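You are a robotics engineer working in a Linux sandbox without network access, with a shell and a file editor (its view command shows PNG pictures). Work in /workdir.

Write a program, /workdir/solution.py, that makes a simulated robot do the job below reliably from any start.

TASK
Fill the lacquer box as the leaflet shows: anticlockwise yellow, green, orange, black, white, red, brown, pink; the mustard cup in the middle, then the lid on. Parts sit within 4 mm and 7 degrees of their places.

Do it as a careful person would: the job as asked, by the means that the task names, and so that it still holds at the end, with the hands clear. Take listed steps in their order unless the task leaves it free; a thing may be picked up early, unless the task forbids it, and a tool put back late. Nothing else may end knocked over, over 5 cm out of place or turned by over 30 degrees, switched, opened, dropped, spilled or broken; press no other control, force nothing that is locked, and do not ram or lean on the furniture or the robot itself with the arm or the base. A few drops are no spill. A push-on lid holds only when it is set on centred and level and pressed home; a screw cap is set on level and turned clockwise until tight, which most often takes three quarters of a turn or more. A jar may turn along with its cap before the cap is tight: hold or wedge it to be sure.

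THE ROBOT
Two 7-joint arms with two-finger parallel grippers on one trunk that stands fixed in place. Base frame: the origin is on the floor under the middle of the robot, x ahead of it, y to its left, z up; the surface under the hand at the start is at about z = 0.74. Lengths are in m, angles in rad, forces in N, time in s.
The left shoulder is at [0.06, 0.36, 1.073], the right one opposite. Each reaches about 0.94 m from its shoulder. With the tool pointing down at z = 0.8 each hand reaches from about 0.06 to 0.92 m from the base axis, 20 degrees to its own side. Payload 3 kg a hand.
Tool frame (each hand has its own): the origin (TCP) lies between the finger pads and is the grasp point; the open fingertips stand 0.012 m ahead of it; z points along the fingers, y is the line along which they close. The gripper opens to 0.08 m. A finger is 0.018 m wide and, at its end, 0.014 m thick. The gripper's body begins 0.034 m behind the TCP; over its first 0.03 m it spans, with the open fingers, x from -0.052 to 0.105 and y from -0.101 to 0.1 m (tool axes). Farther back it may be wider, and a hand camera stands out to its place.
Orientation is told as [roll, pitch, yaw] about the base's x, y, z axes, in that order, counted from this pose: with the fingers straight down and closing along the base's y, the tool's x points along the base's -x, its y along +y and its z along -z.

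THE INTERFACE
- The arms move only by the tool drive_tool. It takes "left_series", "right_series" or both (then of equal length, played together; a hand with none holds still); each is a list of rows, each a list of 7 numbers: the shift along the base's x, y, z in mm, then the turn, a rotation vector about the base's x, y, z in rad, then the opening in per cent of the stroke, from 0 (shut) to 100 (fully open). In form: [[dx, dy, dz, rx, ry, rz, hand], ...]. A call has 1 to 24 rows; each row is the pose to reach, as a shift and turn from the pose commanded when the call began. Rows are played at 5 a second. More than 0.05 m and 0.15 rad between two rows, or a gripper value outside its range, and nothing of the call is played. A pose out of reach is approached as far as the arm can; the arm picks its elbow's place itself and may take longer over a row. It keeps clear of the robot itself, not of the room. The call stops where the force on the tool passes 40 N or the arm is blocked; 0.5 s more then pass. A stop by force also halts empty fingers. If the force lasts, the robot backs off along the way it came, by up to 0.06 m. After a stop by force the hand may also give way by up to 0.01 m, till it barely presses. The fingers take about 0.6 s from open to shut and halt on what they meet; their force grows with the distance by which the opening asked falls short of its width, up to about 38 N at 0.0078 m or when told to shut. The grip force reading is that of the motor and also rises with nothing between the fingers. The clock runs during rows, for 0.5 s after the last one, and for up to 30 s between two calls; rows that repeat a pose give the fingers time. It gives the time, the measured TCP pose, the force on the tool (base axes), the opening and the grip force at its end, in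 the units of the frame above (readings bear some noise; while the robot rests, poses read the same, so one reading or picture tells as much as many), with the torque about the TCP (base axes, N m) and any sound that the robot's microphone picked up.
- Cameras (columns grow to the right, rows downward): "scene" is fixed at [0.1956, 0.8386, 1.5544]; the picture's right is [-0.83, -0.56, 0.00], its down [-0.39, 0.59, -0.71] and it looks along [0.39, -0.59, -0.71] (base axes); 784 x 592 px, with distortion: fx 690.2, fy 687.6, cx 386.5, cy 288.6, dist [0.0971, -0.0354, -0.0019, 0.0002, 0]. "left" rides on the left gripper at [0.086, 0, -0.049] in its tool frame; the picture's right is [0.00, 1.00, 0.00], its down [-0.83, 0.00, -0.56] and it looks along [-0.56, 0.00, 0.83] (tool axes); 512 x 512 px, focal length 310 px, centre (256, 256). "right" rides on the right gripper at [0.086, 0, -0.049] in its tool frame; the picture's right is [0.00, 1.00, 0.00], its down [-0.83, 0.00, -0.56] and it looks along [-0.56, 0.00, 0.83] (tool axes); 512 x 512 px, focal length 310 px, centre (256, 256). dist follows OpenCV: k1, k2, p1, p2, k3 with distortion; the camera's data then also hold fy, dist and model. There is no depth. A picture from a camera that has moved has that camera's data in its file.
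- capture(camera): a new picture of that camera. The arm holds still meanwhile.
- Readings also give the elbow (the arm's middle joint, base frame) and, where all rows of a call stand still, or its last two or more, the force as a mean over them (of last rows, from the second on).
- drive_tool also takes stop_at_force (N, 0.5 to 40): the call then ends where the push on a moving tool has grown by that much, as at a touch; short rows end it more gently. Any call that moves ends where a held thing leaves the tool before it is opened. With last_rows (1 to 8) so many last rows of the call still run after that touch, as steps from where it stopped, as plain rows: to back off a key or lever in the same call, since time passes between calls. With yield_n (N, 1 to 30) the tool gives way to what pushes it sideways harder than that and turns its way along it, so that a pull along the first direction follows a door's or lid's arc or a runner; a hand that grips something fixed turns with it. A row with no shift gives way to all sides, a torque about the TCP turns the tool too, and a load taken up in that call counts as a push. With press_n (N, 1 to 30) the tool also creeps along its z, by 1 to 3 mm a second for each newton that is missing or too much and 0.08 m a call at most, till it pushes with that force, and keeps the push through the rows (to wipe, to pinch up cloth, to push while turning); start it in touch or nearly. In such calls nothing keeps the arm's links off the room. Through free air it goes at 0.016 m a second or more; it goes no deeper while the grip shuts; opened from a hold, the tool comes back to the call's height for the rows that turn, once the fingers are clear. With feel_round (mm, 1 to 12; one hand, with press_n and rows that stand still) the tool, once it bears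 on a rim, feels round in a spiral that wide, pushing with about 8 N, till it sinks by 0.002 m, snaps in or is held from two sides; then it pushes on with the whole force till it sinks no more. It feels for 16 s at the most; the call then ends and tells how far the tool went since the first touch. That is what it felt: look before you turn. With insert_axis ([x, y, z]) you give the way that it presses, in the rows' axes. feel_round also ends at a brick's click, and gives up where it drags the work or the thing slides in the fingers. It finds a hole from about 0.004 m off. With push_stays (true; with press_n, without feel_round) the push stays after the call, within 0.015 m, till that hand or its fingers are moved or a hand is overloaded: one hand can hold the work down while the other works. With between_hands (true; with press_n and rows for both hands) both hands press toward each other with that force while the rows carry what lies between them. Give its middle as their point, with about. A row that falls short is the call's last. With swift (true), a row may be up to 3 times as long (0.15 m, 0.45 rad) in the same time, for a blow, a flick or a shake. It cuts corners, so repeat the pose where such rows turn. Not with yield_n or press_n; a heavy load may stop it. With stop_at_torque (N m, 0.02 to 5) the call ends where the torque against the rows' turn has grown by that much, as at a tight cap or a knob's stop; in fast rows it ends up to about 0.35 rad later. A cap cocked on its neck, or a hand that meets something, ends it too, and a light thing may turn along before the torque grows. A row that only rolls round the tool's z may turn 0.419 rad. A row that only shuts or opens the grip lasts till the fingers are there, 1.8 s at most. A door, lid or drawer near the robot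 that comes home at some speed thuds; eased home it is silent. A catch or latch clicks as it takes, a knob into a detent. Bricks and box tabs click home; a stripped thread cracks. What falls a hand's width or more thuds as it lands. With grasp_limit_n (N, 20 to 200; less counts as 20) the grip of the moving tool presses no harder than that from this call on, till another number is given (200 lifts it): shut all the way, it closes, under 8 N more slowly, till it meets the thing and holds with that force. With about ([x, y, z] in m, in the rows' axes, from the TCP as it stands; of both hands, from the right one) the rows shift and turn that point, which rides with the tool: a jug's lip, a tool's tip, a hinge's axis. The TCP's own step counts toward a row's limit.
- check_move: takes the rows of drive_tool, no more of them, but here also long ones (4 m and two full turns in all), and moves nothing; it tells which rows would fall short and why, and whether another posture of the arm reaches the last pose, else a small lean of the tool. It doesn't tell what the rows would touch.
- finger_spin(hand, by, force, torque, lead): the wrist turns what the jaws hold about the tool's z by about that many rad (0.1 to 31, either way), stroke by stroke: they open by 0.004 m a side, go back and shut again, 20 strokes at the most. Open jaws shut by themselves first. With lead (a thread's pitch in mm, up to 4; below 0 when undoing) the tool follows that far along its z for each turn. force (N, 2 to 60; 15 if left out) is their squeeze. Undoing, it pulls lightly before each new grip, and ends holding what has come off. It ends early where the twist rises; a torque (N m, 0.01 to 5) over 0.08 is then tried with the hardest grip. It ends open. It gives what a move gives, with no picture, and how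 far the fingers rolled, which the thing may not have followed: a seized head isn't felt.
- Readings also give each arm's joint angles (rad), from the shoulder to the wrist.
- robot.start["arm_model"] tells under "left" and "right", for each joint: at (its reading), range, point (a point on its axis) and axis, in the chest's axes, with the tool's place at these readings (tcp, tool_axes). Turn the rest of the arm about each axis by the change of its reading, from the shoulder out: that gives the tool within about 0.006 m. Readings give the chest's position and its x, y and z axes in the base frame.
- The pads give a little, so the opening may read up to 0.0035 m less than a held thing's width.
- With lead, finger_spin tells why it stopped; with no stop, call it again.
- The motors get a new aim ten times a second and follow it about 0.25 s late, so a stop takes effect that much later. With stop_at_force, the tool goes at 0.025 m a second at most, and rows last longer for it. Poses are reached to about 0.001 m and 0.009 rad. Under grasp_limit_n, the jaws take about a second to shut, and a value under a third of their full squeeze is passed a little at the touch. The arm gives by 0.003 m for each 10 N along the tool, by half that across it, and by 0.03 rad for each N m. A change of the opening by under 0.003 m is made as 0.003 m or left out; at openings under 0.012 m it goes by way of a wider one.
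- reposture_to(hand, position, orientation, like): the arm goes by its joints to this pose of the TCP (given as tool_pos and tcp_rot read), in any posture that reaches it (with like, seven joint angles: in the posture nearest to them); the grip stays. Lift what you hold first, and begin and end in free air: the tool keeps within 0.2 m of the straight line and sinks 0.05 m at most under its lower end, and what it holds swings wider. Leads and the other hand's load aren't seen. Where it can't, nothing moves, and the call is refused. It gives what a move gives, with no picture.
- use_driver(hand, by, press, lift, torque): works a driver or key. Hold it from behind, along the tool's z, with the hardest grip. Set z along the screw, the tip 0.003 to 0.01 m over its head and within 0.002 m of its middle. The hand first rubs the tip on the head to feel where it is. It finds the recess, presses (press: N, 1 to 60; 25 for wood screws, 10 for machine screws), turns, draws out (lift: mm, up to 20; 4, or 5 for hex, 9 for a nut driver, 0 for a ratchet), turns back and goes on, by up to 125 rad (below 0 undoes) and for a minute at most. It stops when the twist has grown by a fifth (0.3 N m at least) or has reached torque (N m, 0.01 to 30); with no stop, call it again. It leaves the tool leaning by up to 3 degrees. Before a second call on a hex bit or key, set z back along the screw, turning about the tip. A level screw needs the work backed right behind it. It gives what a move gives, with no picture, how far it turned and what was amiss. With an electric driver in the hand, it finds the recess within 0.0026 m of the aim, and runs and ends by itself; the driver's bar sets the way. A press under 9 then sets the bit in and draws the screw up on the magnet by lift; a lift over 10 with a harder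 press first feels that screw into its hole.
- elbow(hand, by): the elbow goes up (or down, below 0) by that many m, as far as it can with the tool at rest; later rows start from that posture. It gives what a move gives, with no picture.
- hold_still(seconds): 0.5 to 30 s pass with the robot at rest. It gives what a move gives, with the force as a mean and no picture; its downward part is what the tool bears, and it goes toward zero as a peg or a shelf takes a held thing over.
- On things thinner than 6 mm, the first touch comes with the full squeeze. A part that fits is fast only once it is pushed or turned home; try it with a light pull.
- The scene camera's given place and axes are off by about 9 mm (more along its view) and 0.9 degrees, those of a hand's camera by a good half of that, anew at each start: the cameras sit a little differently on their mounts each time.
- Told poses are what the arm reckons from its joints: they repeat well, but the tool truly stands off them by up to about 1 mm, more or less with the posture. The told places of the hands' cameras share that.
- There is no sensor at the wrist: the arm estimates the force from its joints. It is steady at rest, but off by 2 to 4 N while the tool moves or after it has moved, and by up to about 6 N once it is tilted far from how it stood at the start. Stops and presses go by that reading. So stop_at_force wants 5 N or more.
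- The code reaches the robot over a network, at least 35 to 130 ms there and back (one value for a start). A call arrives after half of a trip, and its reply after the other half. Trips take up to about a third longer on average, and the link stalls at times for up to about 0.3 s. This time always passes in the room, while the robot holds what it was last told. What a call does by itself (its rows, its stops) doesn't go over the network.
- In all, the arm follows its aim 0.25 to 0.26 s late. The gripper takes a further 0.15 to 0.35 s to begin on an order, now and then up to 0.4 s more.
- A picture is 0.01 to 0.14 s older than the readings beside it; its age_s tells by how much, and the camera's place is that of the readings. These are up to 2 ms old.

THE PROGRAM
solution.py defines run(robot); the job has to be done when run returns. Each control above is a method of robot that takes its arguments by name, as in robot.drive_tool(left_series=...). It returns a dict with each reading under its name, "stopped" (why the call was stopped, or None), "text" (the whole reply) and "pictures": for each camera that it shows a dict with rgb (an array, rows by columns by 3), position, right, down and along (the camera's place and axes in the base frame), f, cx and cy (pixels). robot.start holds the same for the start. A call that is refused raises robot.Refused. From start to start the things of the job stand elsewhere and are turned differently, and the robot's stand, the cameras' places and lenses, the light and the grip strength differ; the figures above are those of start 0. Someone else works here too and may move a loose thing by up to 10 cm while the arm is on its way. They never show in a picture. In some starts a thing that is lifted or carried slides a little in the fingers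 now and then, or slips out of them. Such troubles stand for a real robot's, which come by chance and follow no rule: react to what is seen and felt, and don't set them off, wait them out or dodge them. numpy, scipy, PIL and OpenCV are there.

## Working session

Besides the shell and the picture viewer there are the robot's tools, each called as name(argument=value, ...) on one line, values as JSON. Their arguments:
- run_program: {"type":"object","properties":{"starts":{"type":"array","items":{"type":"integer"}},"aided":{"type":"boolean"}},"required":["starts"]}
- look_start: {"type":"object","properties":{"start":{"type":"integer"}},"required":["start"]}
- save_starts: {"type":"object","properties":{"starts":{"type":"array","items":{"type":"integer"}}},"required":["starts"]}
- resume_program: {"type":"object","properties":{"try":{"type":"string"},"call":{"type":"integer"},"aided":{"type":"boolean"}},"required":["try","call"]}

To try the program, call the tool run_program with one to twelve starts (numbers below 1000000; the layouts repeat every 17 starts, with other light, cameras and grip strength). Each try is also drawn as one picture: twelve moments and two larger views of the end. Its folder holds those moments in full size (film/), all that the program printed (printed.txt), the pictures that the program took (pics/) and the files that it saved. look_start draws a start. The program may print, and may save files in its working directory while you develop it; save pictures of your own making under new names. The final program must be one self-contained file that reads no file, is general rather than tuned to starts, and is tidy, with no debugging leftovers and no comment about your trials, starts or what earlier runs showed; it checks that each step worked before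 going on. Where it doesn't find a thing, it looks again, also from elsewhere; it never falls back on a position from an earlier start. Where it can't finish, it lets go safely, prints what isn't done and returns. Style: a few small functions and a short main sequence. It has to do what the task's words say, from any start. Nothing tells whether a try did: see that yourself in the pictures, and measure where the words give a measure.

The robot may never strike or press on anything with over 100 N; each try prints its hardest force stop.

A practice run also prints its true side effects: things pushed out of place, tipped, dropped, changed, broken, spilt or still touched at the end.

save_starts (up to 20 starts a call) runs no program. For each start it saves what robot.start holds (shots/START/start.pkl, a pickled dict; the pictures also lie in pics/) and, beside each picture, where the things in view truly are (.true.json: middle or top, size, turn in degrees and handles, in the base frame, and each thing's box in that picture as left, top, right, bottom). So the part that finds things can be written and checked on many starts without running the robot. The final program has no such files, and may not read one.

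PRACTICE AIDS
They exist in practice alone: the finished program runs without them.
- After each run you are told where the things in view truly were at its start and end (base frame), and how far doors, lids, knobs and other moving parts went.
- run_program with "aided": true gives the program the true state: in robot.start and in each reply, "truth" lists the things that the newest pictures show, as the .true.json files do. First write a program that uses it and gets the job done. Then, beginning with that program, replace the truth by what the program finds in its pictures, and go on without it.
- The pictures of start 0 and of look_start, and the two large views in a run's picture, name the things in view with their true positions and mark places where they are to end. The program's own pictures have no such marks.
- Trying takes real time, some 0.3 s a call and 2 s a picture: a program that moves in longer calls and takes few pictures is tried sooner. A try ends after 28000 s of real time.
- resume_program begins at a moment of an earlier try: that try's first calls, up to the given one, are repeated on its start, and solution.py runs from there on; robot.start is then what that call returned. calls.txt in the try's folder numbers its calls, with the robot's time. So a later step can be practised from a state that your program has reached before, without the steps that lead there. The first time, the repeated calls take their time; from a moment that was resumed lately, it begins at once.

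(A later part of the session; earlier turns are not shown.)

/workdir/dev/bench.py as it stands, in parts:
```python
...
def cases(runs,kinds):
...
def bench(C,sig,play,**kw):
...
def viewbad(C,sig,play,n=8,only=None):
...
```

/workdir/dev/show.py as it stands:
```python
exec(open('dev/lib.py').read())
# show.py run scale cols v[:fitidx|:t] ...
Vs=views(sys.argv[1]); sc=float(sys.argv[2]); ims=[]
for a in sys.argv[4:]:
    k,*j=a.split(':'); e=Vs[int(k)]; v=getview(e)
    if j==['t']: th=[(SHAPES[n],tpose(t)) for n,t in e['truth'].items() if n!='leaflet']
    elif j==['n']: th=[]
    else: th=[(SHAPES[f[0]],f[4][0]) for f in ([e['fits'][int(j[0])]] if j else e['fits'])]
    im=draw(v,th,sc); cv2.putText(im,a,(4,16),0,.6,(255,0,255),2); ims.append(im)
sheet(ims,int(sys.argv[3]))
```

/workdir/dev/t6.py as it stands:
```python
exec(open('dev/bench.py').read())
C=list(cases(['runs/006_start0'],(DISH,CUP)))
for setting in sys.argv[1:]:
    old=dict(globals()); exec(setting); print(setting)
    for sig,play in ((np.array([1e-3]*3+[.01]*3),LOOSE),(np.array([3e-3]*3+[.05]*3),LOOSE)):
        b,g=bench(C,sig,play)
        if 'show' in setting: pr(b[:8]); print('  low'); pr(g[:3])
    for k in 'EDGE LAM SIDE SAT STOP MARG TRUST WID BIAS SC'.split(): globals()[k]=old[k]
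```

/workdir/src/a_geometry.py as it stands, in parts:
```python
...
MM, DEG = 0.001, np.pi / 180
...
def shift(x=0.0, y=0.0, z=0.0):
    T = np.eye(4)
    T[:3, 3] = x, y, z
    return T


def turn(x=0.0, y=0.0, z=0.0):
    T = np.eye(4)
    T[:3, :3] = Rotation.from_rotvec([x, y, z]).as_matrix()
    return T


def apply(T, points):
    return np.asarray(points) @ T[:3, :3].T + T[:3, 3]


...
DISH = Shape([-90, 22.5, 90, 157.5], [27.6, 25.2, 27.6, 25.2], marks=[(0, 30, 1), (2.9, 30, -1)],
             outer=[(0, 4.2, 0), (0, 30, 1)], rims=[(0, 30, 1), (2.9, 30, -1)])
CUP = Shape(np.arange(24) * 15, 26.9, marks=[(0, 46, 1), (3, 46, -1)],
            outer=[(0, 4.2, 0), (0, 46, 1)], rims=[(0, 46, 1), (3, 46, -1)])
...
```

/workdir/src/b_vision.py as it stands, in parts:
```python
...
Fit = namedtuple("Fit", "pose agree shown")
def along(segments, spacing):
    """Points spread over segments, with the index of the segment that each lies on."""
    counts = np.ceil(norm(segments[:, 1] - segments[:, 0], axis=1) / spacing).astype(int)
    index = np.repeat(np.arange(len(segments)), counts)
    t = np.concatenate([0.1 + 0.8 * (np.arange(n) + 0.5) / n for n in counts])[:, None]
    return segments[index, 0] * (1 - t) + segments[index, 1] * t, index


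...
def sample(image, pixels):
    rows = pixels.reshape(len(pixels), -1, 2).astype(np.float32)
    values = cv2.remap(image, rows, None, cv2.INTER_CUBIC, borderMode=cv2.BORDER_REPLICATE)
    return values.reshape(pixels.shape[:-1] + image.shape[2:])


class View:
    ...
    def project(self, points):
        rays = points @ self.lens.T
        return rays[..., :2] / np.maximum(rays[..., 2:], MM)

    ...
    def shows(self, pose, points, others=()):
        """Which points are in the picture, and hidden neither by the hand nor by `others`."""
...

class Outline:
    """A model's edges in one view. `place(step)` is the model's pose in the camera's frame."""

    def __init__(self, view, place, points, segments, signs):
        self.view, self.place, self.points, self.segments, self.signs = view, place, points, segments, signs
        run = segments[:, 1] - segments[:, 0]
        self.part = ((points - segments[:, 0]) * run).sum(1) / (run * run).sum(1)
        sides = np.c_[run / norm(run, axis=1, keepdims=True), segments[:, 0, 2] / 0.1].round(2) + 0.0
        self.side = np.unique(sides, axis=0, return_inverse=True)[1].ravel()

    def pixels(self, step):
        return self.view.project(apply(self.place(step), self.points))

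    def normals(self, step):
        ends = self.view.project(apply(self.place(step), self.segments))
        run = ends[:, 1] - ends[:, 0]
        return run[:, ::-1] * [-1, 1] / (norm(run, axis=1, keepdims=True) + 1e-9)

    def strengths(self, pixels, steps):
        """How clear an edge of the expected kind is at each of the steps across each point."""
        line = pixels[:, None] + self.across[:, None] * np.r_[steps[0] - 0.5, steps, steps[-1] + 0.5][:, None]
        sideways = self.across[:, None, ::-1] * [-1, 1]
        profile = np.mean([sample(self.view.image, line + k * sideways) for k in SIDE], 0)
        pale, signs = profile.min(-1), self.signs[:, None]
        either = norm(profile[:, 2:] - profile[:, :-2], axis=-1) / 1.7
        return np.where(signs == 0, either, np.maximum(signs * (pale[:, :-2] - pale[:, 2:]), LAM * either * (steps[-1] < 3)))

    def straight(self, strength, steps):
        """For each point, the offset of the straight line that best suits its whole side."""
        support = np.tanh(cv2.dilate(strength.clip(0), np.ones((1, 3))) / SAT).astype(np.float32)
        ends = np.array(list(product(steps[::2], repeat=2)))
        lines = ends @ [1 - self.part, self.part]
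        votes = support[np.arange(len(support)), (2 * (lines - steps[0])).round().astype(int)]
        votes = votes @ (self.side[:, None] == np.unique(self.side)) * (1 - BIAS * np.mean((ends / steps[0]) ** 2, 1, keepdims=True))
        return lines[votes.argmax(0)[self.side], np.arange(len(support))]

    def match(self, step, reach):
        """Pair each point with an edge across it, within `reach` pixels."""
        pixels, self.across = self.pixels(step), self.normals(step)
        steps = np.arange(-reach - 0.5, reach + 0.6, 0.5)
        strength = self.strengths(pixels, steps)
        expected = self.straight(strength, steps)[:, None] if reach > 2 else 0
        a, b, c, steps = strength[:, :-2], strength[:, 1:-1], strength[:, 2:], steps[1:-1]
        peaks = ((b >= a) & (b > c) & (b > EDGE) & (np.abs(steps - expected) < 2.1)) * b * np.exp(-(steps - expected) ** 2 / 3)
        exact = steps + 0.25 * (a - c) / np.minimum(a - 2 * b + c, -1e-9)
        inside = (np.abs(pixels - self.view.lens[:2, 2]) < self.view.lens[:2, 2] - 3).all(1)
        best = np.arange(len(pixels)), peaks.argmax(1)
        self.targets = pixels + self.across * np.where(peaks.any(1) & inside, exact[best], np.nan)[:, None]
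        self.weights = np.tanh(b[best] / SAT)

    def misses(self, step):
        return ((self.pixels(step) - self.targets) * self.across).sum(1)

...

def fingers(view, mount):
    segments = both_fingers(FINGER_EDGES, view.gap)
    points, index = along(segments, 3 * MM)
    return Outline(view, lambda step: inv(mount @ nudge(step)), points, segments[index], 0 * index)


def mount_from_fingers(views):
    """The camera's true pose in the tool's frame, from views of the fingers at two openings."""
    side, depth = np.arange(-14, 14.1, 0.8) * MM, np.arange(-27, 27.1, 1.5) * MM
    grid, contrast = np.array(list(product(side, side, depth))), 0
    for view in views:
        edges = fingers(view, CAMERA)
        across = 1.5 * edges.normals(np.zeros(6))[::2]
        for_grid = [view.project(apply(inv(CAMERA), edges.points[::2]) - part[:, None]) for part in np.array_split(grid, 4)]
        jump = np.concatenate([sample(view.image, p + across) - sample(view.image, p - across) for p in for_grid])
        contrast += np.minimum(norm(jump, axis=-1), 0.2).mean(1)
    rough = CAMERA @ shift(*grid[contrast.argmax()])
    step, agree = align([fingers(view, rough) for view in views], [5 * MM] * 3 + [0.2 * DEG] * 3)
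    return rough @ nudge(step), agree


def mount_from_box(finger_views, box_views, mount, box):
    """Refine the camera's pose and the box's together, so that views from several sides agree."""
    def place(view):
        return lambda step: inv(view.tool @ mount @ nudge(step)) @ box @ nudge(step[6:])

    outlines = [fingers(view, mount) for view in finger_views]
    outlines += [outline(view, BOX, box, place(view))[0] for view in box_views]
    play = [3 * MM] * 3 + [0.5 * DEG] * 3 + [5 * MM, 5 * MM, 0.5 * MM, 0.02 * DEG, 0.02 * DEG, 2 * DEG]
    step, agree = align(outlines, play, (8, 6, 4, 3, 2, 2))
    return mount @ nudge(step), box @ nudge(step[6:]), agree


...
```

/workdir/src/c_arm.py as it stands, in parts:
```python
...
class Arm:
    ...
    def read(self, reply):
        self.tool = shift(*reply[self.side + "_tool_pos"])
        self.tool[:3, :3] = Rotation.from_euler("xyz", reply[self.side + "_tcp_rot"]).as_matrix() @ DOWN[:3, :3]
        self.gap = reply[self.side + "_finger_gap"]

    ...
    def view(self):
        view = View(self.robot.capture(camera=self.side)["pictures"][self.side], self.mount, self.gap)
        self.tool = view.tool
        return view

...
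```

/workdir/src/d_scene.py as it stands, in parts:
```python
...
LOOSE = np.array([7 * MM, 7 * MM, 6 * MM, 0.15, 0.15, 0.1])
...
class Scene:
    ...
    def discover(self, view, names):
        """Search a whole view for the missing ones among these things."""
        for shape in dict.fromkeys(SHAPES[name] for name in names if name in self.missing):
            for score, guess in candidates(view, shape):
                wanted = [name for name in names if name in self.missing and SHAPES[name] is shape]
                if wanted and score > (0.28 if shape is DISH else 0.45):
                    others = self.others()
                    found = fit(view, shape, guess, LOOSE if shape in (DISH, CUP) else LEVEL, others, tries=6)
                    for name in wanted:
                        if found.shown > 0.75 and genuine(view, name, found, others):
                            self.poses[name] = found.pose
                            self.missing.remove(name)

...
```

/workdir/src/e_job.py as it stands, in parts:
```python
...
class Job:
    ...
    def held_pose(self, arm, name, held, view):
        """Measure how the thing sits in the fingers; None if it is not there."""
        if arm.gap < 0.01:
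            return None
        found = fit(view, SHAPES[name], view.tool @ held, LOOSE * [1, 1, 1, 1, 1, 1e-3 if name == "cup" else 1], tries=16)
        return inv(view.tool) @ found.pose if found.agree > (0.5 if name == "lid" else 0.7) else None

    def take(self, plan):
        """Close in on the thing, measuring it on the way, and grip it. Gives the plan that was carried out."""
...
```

View /workdir/pics/a.png

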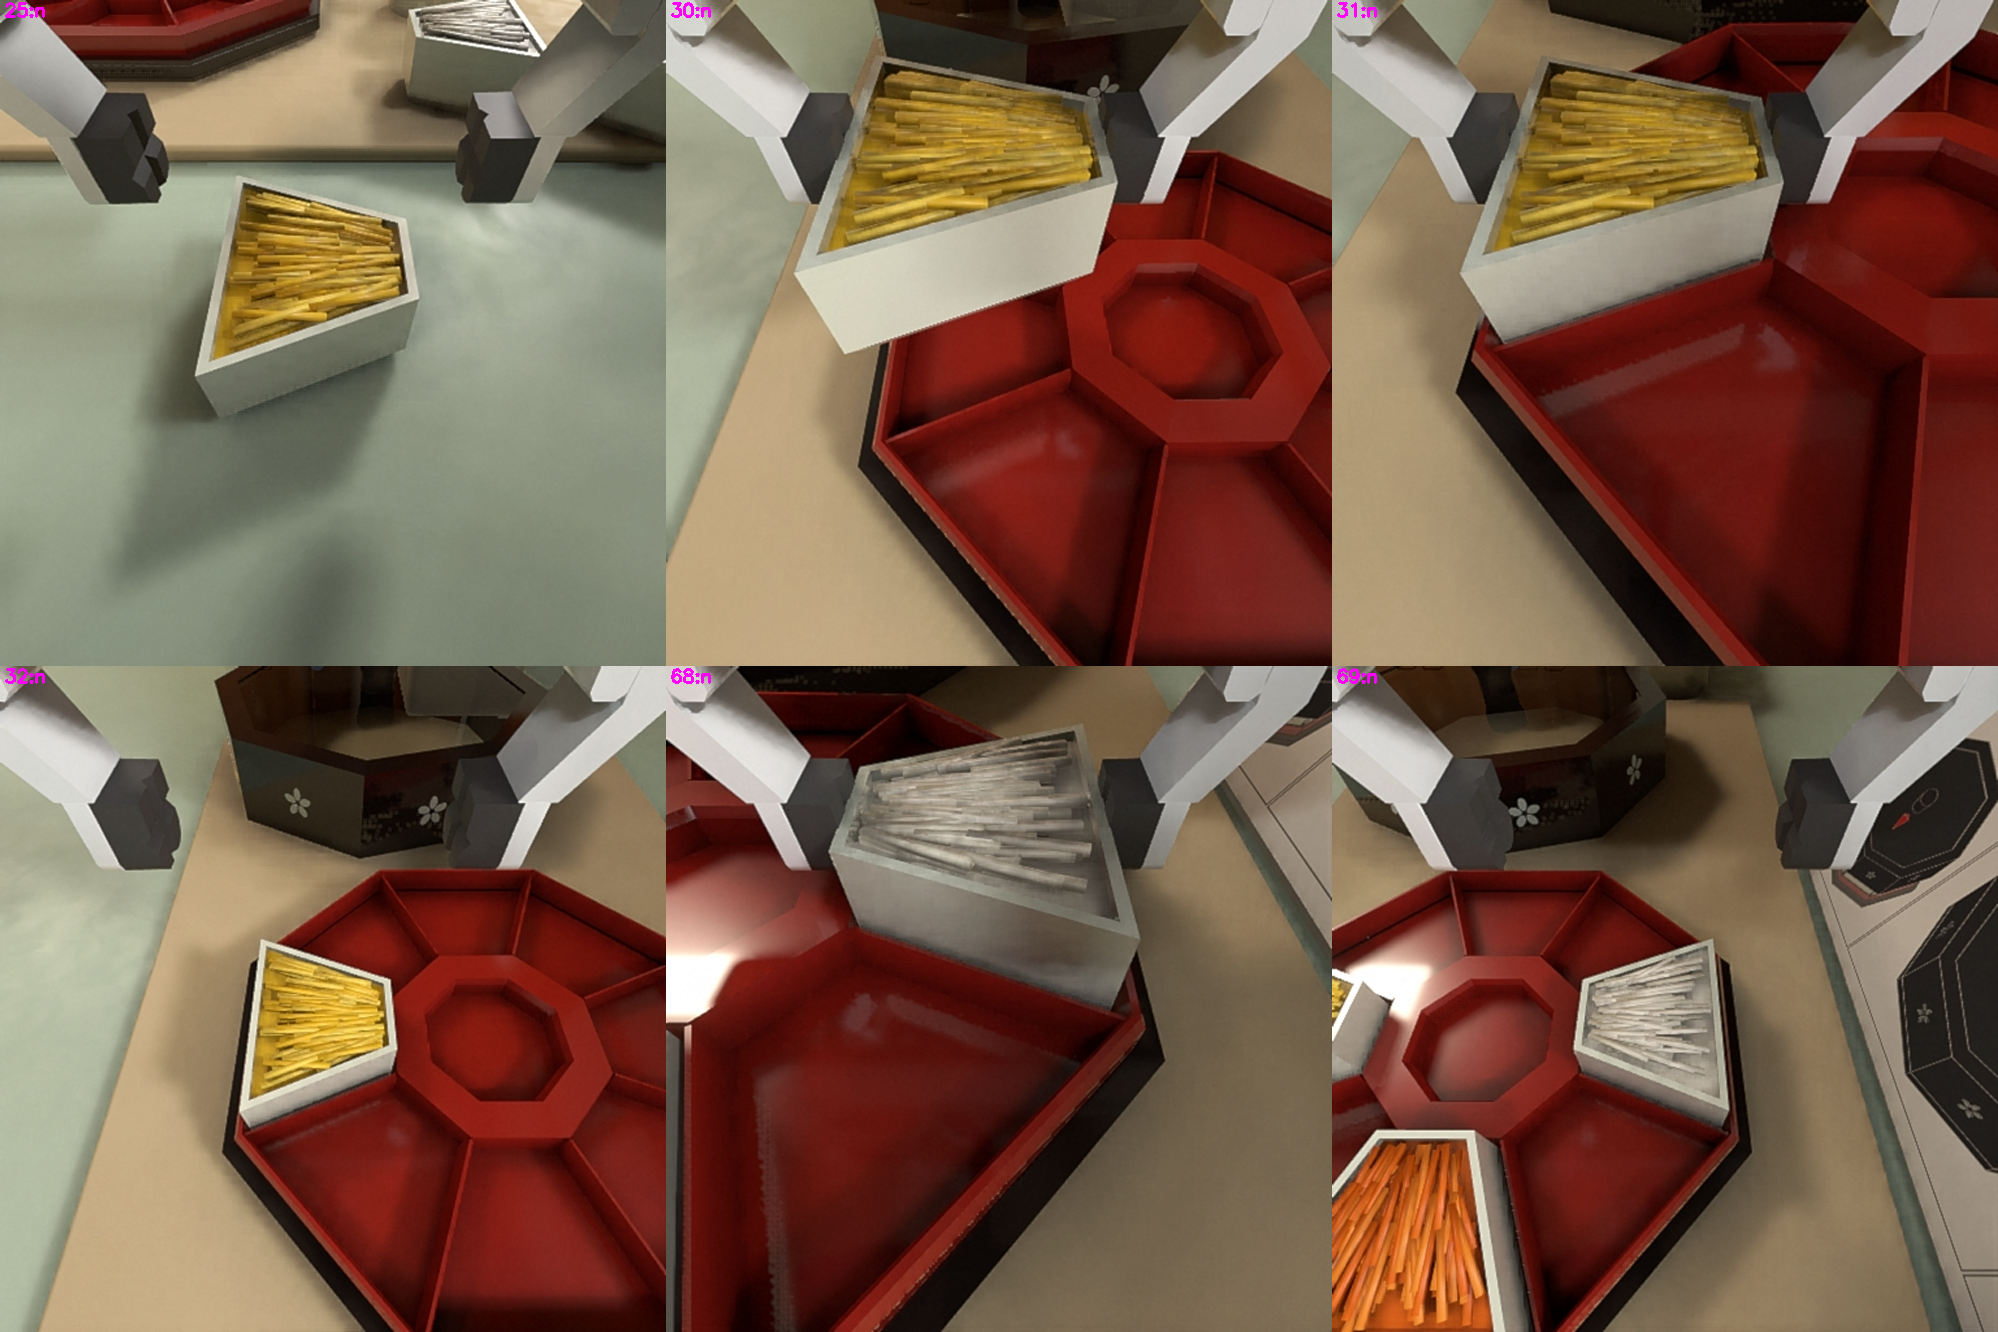

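```bash
cd /workdir && cp src/b_vision.py dev/b_vision_old.py && python3 - <<'EOF'
s=open('src/b_vision.py').read()
a=s.index('class Outline:'); b=s.index('def fingers(view')
new='''class Outline:
    """A model's edges in one view. `place(step)` is the model's pose in the camera's frame."""

    def __init__(self, view, place, points, segments, signs):
        self.view, self.place, self.points, self.segments, self.signs = view, place, points, segments, signs

    def pixels(self, step):
        return self.view.project(apply(self.place(step), self.points))

    def normals(self, step):
        ends = self.view.project(apply(self.place(step), self.segments))
        run = ends[:, 1] - ends[:, 0]
        return run[:, ::-1] * [-1, 1] / (norm(run, axis=1, keepdims=True) + 1e-9)

    def slopes(self, step):
        """How far each point moves across its edge, in pixels, with each part of the step."""
        moved = np.array([self.pixels(step + 1e-6 * unit) for unit in np.eye(len(step))]) - self.pixels(step)
        return (moved * self.normals(step)).sum(-1).T / 1e-6

    def strengths(self, step, reach):
        """How clear an edge of the expected kind is at each half pixel across each point."""
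        pixels, across = self.pixels(step)[:, None], self.normals(step)[:, None]
        line = pixels + across * np.arange(-reach - 0.5, reach + 0.6, 0.5)[:, None]
        profile = np.mean([sample(self.view.image, line + k * across[..., ::-1] * [-1, 1]) for k in SIDE], 0)
        pale, signs = profile.min(-1), self.signs[:, None]
        either = norm(profile[:, 2:] - profile[:, :-2], axis=-1) / 1.7
        return np.where(signs == 0, either, np.maximum(signs * (pale[:, :-2] - pale[:, 2:]), LAM * either))

    def match(self, step, reach):
        """For each point, the offset of an edge within `reach` pixels (else nan), and how clear that is."""
        strength, offsets = self.strengths(step, reach + 0.5), np.arange(-reach, reach + 0.1, 0.5)
        a, b, c = strength[:, :-2], strength[:, 1:-1], strength[:, 2:]
        peaks = ((b >= a) & (b > c) & (b > EDGE)) * b * np.exp(-(offsets / reach) ** 2)
        exact = offsets + 0.25 * (a - c) / np.minimum(a - 2 * b + c, -1e-9)
        best = np.arange(len(peaks)), peaks.argmax(1)
        return np.where(peaks.any(1), exact[best], np.nan), np.tanh(b[best] / SAT)

    def likeliest(self, start, play):
        """The best of some thousand steps, bred from a scatter round `start` over a few ever finer rounds."""
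        slopes, random = self.slopes(start), np.random.default_rng(0)
        reach = int(np.clip(2.5 * norm(slopes * play, axis=1).max(), 5, WID))
        strength = self.strengths(start, reach)
        support = np.tanh(np.maximum(strength - EDGE, 0) / SAT2).astype(np.float32)
        support -= BG * cv2.blur(support, (BW, 1))
        rows, steps = np.arange(len(support)) * support.shape[1], np.zeros((1, 6))
        for scatter, blur, count in ROUNDS:
            spread = np.linalg.cholesky(inv(slopes.T @ slopes / len(slopes) / scatter ** 2 + np.diag(play ** -2.0)))
            steps = np.r_[steps, np.resize(steps, (count, 6)) + random.normal(size=(count, 6)) @ spread.T]
            table = cv2.GaussianBlur(cv2.dilate(support, np.ones((1, 2 * blur + 1))), (0, 1), blur / 2 + 0.5)
            columns = np.clip(steps.astype(np.float32) @ (2 * slopes.T).astype(np.float32) + 2 * reach + 0.5, 0, 4 * reach).astype(int)
            score = table.take(rows + columns).mean(1) - PRI * (((start + steps) / play) ** 2).sum(1)
            steps = steps[np.argsort(-score)[:count // KEEP]]
        return start + steps[0]

EDGE=0.012;LAM=0.5;SIDE=(-3,-1,1,3);SAT=0.08;SAT2=0.06;TRUST=4;WID=36;SC=1.5;BG=1.0;BW=21;PRI=0.004;KEEP=20;PASSES=2;ROUNDS=[(99,5,12000),(2.5,3,6000),(1.5,2,4000),(1,1,2000),(0.5,0,1000)];MARG=0.01

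def outline(view, shape, pose, place, others=()):
    """The visible edges of a shape at about `pose`, and the share of all its edges that they are."""
    segments, signs = shape.edges((inv(pose) @ view.camera)[:3, 3])
    points, index = along(segments, shape.distances.max() / 8)
    shown = view.shows(pose, points, others)
    return Outline(view, place, points[shown], segments[index[shown]], signs[index[shown]]), shown.mean()


def align(outlines, play, reaches=(3, 2, 2), start=0.0):
    """The step, within about `play`, that lays the outlines on their pictures; the share that agrees; a score."""
    step, prior = start + np.zeros(len(play)), 1 / np.square(play)
    for reach in reaches:
        offsets, weights = np.concatenate([edges.match(step, reach) for edges in outlines], 1)
        found, change = np.isfinite(offsets), 0 * step
        offsets, weights = offsets[found], weights[found]
        slopes = np.concatenate([edges.slopes(step) for edges in outlines])[found]
        for scale in np.geomspace(SC * reach, max(reach / 4, 0.8), 6):
            weighed = TRUST * min(1, (3 / reach) ** 2) * slopes.T * weights / (1 + ((slopes @ change - offsets) / scale) ** 2) ** 2
            change = np.linalg.solve(weighed @ slopes + np.diag(prior), weighed @ offsets - prior * step)
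        step = step + change
    agreeing = np.abs(slopes @ change - offsets) < 1
    return step, agreeing.sum() / len(found), weights[agreeing].sum() / len(found)


def nudge(step, height=0.0):
    """A small shift, and a small turn about a point at that height."""
    return shift(*step[:3]) @ shift(z=height) @ turn(*step[3:6]) @ shift(z=-height)


def fit(view, shape, guess, play, others=()):
    """Refine a pose, by about `play` along and round each of its axes."""
    def place(step):
        return inv(view.camera) @ guess @ nudge(step, shape.height)

    best, best_step, most = Fit(guess, 0.0, 0.0), np.zeros(6), -1
    for k in range(PASSES + 2):
        edges, shown = outline(view, shape, guess @ nudge(best_step, shape.height), place, others)
        if len(edges.points) < 12:
            break
        start = edges.likeliest(best_step, play) if 0 < k <= PASSES else best_step
        step, agree, score = align([edges], play, start=start)
        score -= PRI * ((step / play) ** 2).sum()
        if score > most + MARG or k > PASSES:
            best, best_step, most = Fit(guess @ nudge(step, shape.height), agree, shown), step, score
    return best


'''
s=s[:a]+new+s[b:]
s=s.replace("step, agree = align([fingers(view, rough) for view in views], [5 * MM] * 3 + [0.2 * DEG] * 3)","step, agree, _ = align([fingers(view, rough) for view in views], [5 * MM] * 3 + [0.2 * DEG] * 3, (6, 4, 3, 2, 2))")
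s=s.replace("step, agree = align(outlines, play, (8,","step, agree, _ = align(outlines, play, (8,")
open('src/b_vision.py','w').write(s)
t=open('dev/t6.py').read().replace("'EDGE LAM SIDE SAT STOP MARG TRUST WID BIAS SC'","'EDGE LAM SIDE SAT SAT2 TRUST WID SC BG BW PRI KEEP PASSES ROUNDS MARG'")
open('dev/t6.py','w').write(t)
EOF
sed -i 's/, others, tries=6)/, others)/' src/d_scene.py; sed -i 's/, tries=16)/)/' src/e_job.py
export OMP_NUM_THREADS=1 OPENBLAS_NUM_THREADS=1; (python3 dev/t6.py 'show=1' > /tmp/o1 2>&1 & python3 dev/t6.py 'BG=0' 'LAM=0' > /tmp/o2 2>&1; wait); cat /tmp/o1 /tmp/o2
```

```text
show=1
n 135 bad 19 t 0.08 | xy [0.89 2.95] z [-1.43 -0.22  0.87] tilt [0.49 1.68] q good [0.66 0.77 0.87 1.  ]
    [ 3.89 -4.49  2.01  0.98  0.84  1.  ] 6_start0 25 yellow 0.0708
    [ 2.03 -0.4   3.    1.62  0.94  0.91] 6_start0 34 yellow 0.0718
    [ 3.46 -1.57  0.34  0.5   0.83  0.58] 6_start0 35 yellow 0.0547
    [13.2  -5.73  0.72  0.    0.78  0.69] 6_start0 42 yellow 0.0547
    [ 3.82 -1.51  2.49  1.06  0.89  0.6 ] 6_start0 44 yellow 0.0547
    [ 6.81 -2.4   0.42  0.16  0.89  0.64] 6_start0 56 yellow 0.0547
    [ 3.73 -1.54  0.25  0.33  0.91  0.74] 6_start0 66 white 0.0547
    [ 4.81 -4.25  1.83  0.06  0.94  0.91] 6_start0 71 orange 0.0718
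  low
    [ 1.55 -0.54  1.7   0.17  0.66  0.82] 6_start0 111 brown 0.0547
    [ 0.72 -0.66  0.91  0.38  0.71  0.68] 6_start0 82 brown 0.0547
    [ 1.42 -2.59  0.96  0.    0.74  0.74] 6_start0 126 cup 0.0533
n 135 bad 33 t 0.09 | xy [0.92 3.21] z [-1.93 -0.18  1.24] tilt [0.53 2.45] q good [0.8  0.83 0.91 1.  ]
    [ 3.13 -3.11  6.31  0.73  1.    1.  ] 6_start0 16 yellow 0.0794
    [ 3.32 -4.88  0.85  0.18  0.95  1.  ] 6_start0 25 yellow 0.0708
    [1.67 0.81 4.24 0.25 1.   1.  ] 6_start0 26 yellow 0.0708
    [ 3.3  -4.86  0.86  0.17  0.93  1.  ] 6_start0 28 yellow 0.0708
    [ 0.2  -0.89  1.44  2.06  0.86  0.68] 6_start0 29 yellow 0.0547
    [ 6.63 -3.81  2.51  3.36  0.81  0.65] 6_start0 31 yellow 0.0547
    [ 2.03 -0.4   3.01  1.62  0.94  0.91] 6_start0 34 yellow 0.0718
    [0.78 1.2  6.18 0.77 0.93 0.91] 6_start0 39 yellow 0.0718
  low
    [ 1.46 -1.87  0.74  0.18  0.8   0.68] 6_start0 82 brown 0.0547
    [ 0.69 -1.78  1.43  1.33  0.83  0.66] 6_start0 87 green 0.0547
    [ 0.78 -0.11  0.47  0.84  0.83  0.74] 6_start0 107 brown 0.0547
BG=0
n 135 bad 27 t 0.08 | xy [0.92 3.13] z [-2.59 -0.22  0.9 ] tilt [0.54 2.41] q good [0.71 0.83 0.91 1.  ]
n 135 bad 34 t 0.09 | xy [0.94 3.28] z [-3.34 -0.22  0.9 ] tilt [0.57 2.34] q good [0.75 0.83 0.93 1.  ]
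LAM=0
n 135 bad 10 t 0.09 | xy [0.78 1.63] z [-1.06 -0.18  0.92] tilt [0.46 1.31] q good [0.54 0.66 0.82 1.  ]
n 135 bad 17 t 0.08 | xy [0.8  1.98] z [-1.1  -0.18  1.05] tilt [0.48 1.98] q good [0.68 0.73 0.86 1.  ]
```

```bash
cd /workdir && cat > dev/t7.py <<'EOF'
exec(open('dev/bench.py').read())
C=list(cases(['runs/006_start0'],(DISH,CUP)))
exec(sys.argv[1])
viewbad(C,np.array([1e-3]*3+[.01]*3),LOOSE,n=12)
EOF
export OMP_NUM_THREADS=1; python3 dev/t7.py 'LAM=0'
```

```text
(no output)
```

View /workdir/pics/a.png

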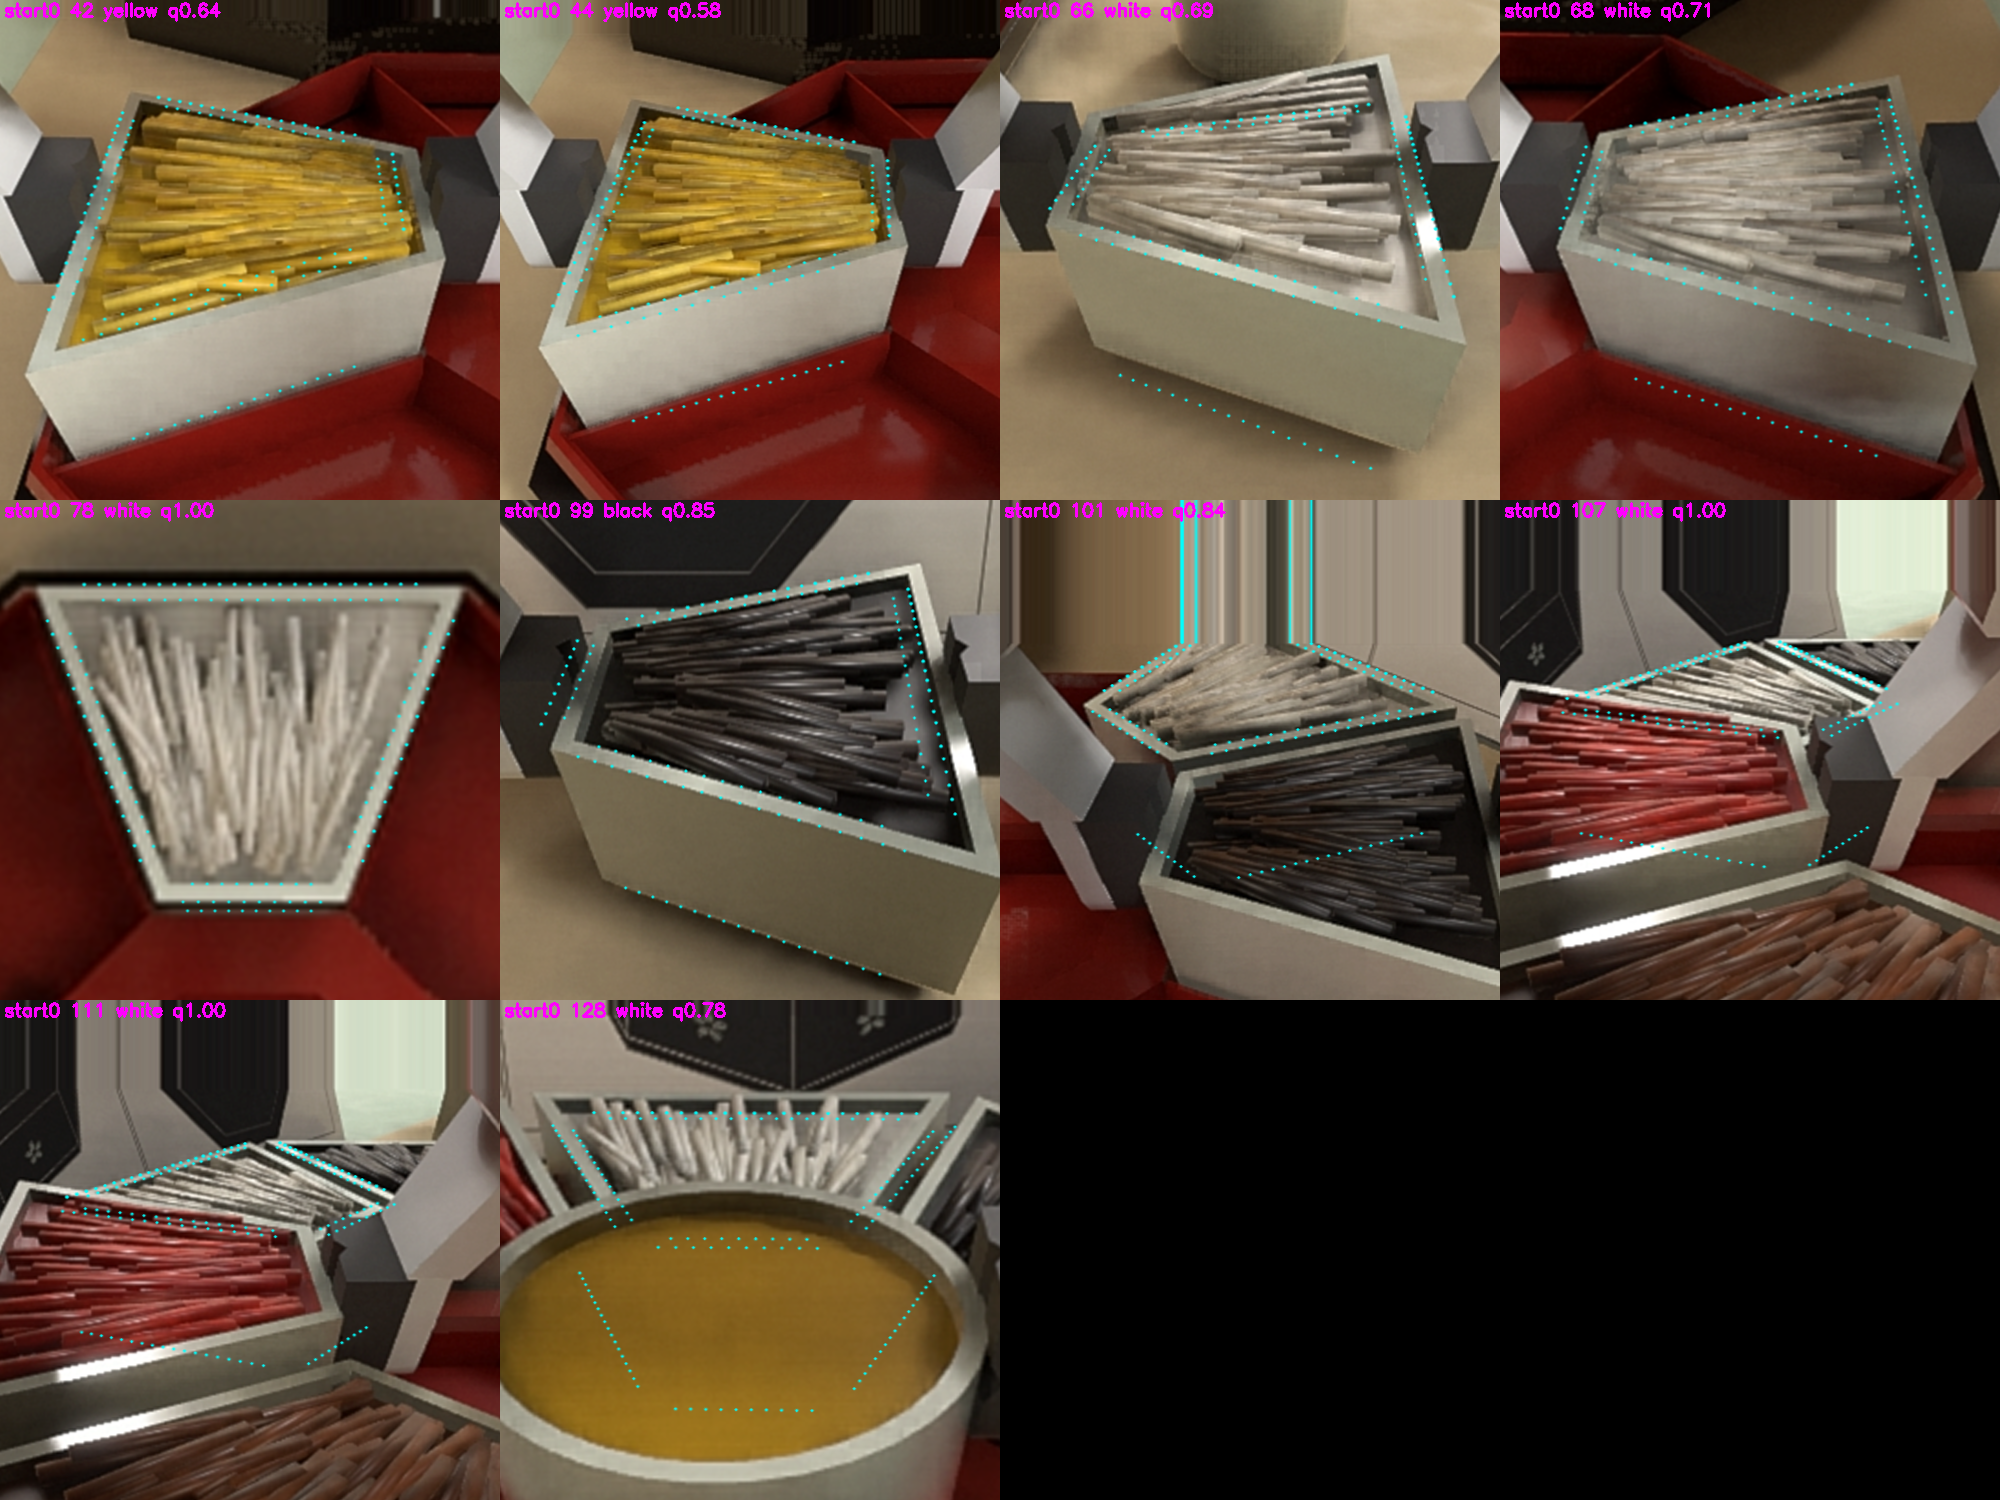

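```bash
cd /workdir && grep -n "lid" runs/006_start0/log.txt | sed -n '12,40p' | cut -c1-200; python3 dev/show.py runs/006_start0 1.1 3 130:n 131:n 132:n 133:n 134:n 135:n
```

```text
239:[314 540s]   v130 refresh lid True q0.91 v0.88 (617.2,540.4,748.3 y15.9 t0.3) err(0.4,0.5,-0.7 y-0.1 t0) 
240:[316 542s]   v131 refresh lid True q0.81 v0.37 (616.9,540.5,748.4 y15.9 t0.4) err(0.1,0.6,-0.6 y-0.1 t0) 
242:[319 547s]   v132 held lid q0.77 v0.24 gap 0.0276 change (-9.5,-19.4,-4.3 y8.8 t5.2) at (614.0,518.5,745.1 y25.0 t5.0) err(-5.6,-23.5,-4.1 y9.0 t0)
243:[321 550s]   v133 held lid q0.70 v0.12 gap 0.0276 change (19.8,12.6,-11.4 y-4.4 t8.2) at (676.3,289.8,811.9 y-4.4 t8.4) err(-3.1,-4.8,-10.5 y6.6 t4)
246:[324 558s]   v134 held lid q0.66 v0.26 gap 0.0276 change (-0.8,1.9,1.0 y-5.4 t4.6) at (656.3,278.5,770.8 y-5.5 t4.6) err(-4.8,-1.4,-9.3 y1.5 t6)
247:[326 559s]   v135 held lid q0.61 v0.28 gap 0.0276 change (-1.8,1.7,-0.2 y-0.9 t1.4) at (652.4,278.8,823.5 y-1.2 t1.0) err(-6.2,1.2,-9.5 y0.8 t2)
249:[329 566s]   v136 held lid q0.73 v0.28 gap 0.0276 change (1.7,0.5,0.3 y0.6 t2.5) at (658.3,277.3,759.9 y0.2 t2.4) err(-2.3,0.5,-9.1 y1.2 t4)
250:[332 569s]   v137 refresh lid True q0.75 v0.92 (659.5,276.7,767.7 y-1.4 t3.8) err(0.0,0.3,-1.3 y-0.4 t4) 
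251:[332 569s] PLAN lid left cost 0.0 grip (0.0,0.0,70.0 y0.0 t0.0) open 0.06 spot False
252:[334 572s]   v138 refresh lid True q0.71 v0.89 (659.4,276.9,767.8 y-1.4 t3.9) err(0.0,0.4,-1.3 y-0.4 t4) 
253:[336 573s]   v139 refresh lid False q0.55 v0.41 (662.5,278.9,768.6 y-2.0 t5.0) err(3.9,3.3,-0.6 y-1.0 t4) 
254:[336 573s] EVENT take failed lid
255:[338 575s]  v140 discover left: ['lid']
256:[340 577s]  v141 discover left: ['lid']
257:[342 580s]  v142 discover left: ['lid']
258:[345 587s]  v143 discover left: ['lid']
259:[347 589s]  v144 discover left: ['lid']
260:[349 592s]  v145 discover left: ['lid']
261:[352 598s]  v146 discover left: ['lid']
262:[355 605s]  v147 discover left: ['lid']
263:[357 608s]  v148 discover left: ['lid']
264:[359 611s]  v149 discover left: ['lid']
265:[362 618s]  v150 discover left: ['lid']
266:[365 624s]  v151 discover left: ['lid']
267:[368 630s]  v152 discover left: ['lid']
268:[370 633s]  v153 discover left: ['lid']
269:[372 635s]  v154 discover left: ['lid']
270:[375 642s]  v155 discover left: ['lid']
271:[377 645s]  v156 discover left: ['lid']
```

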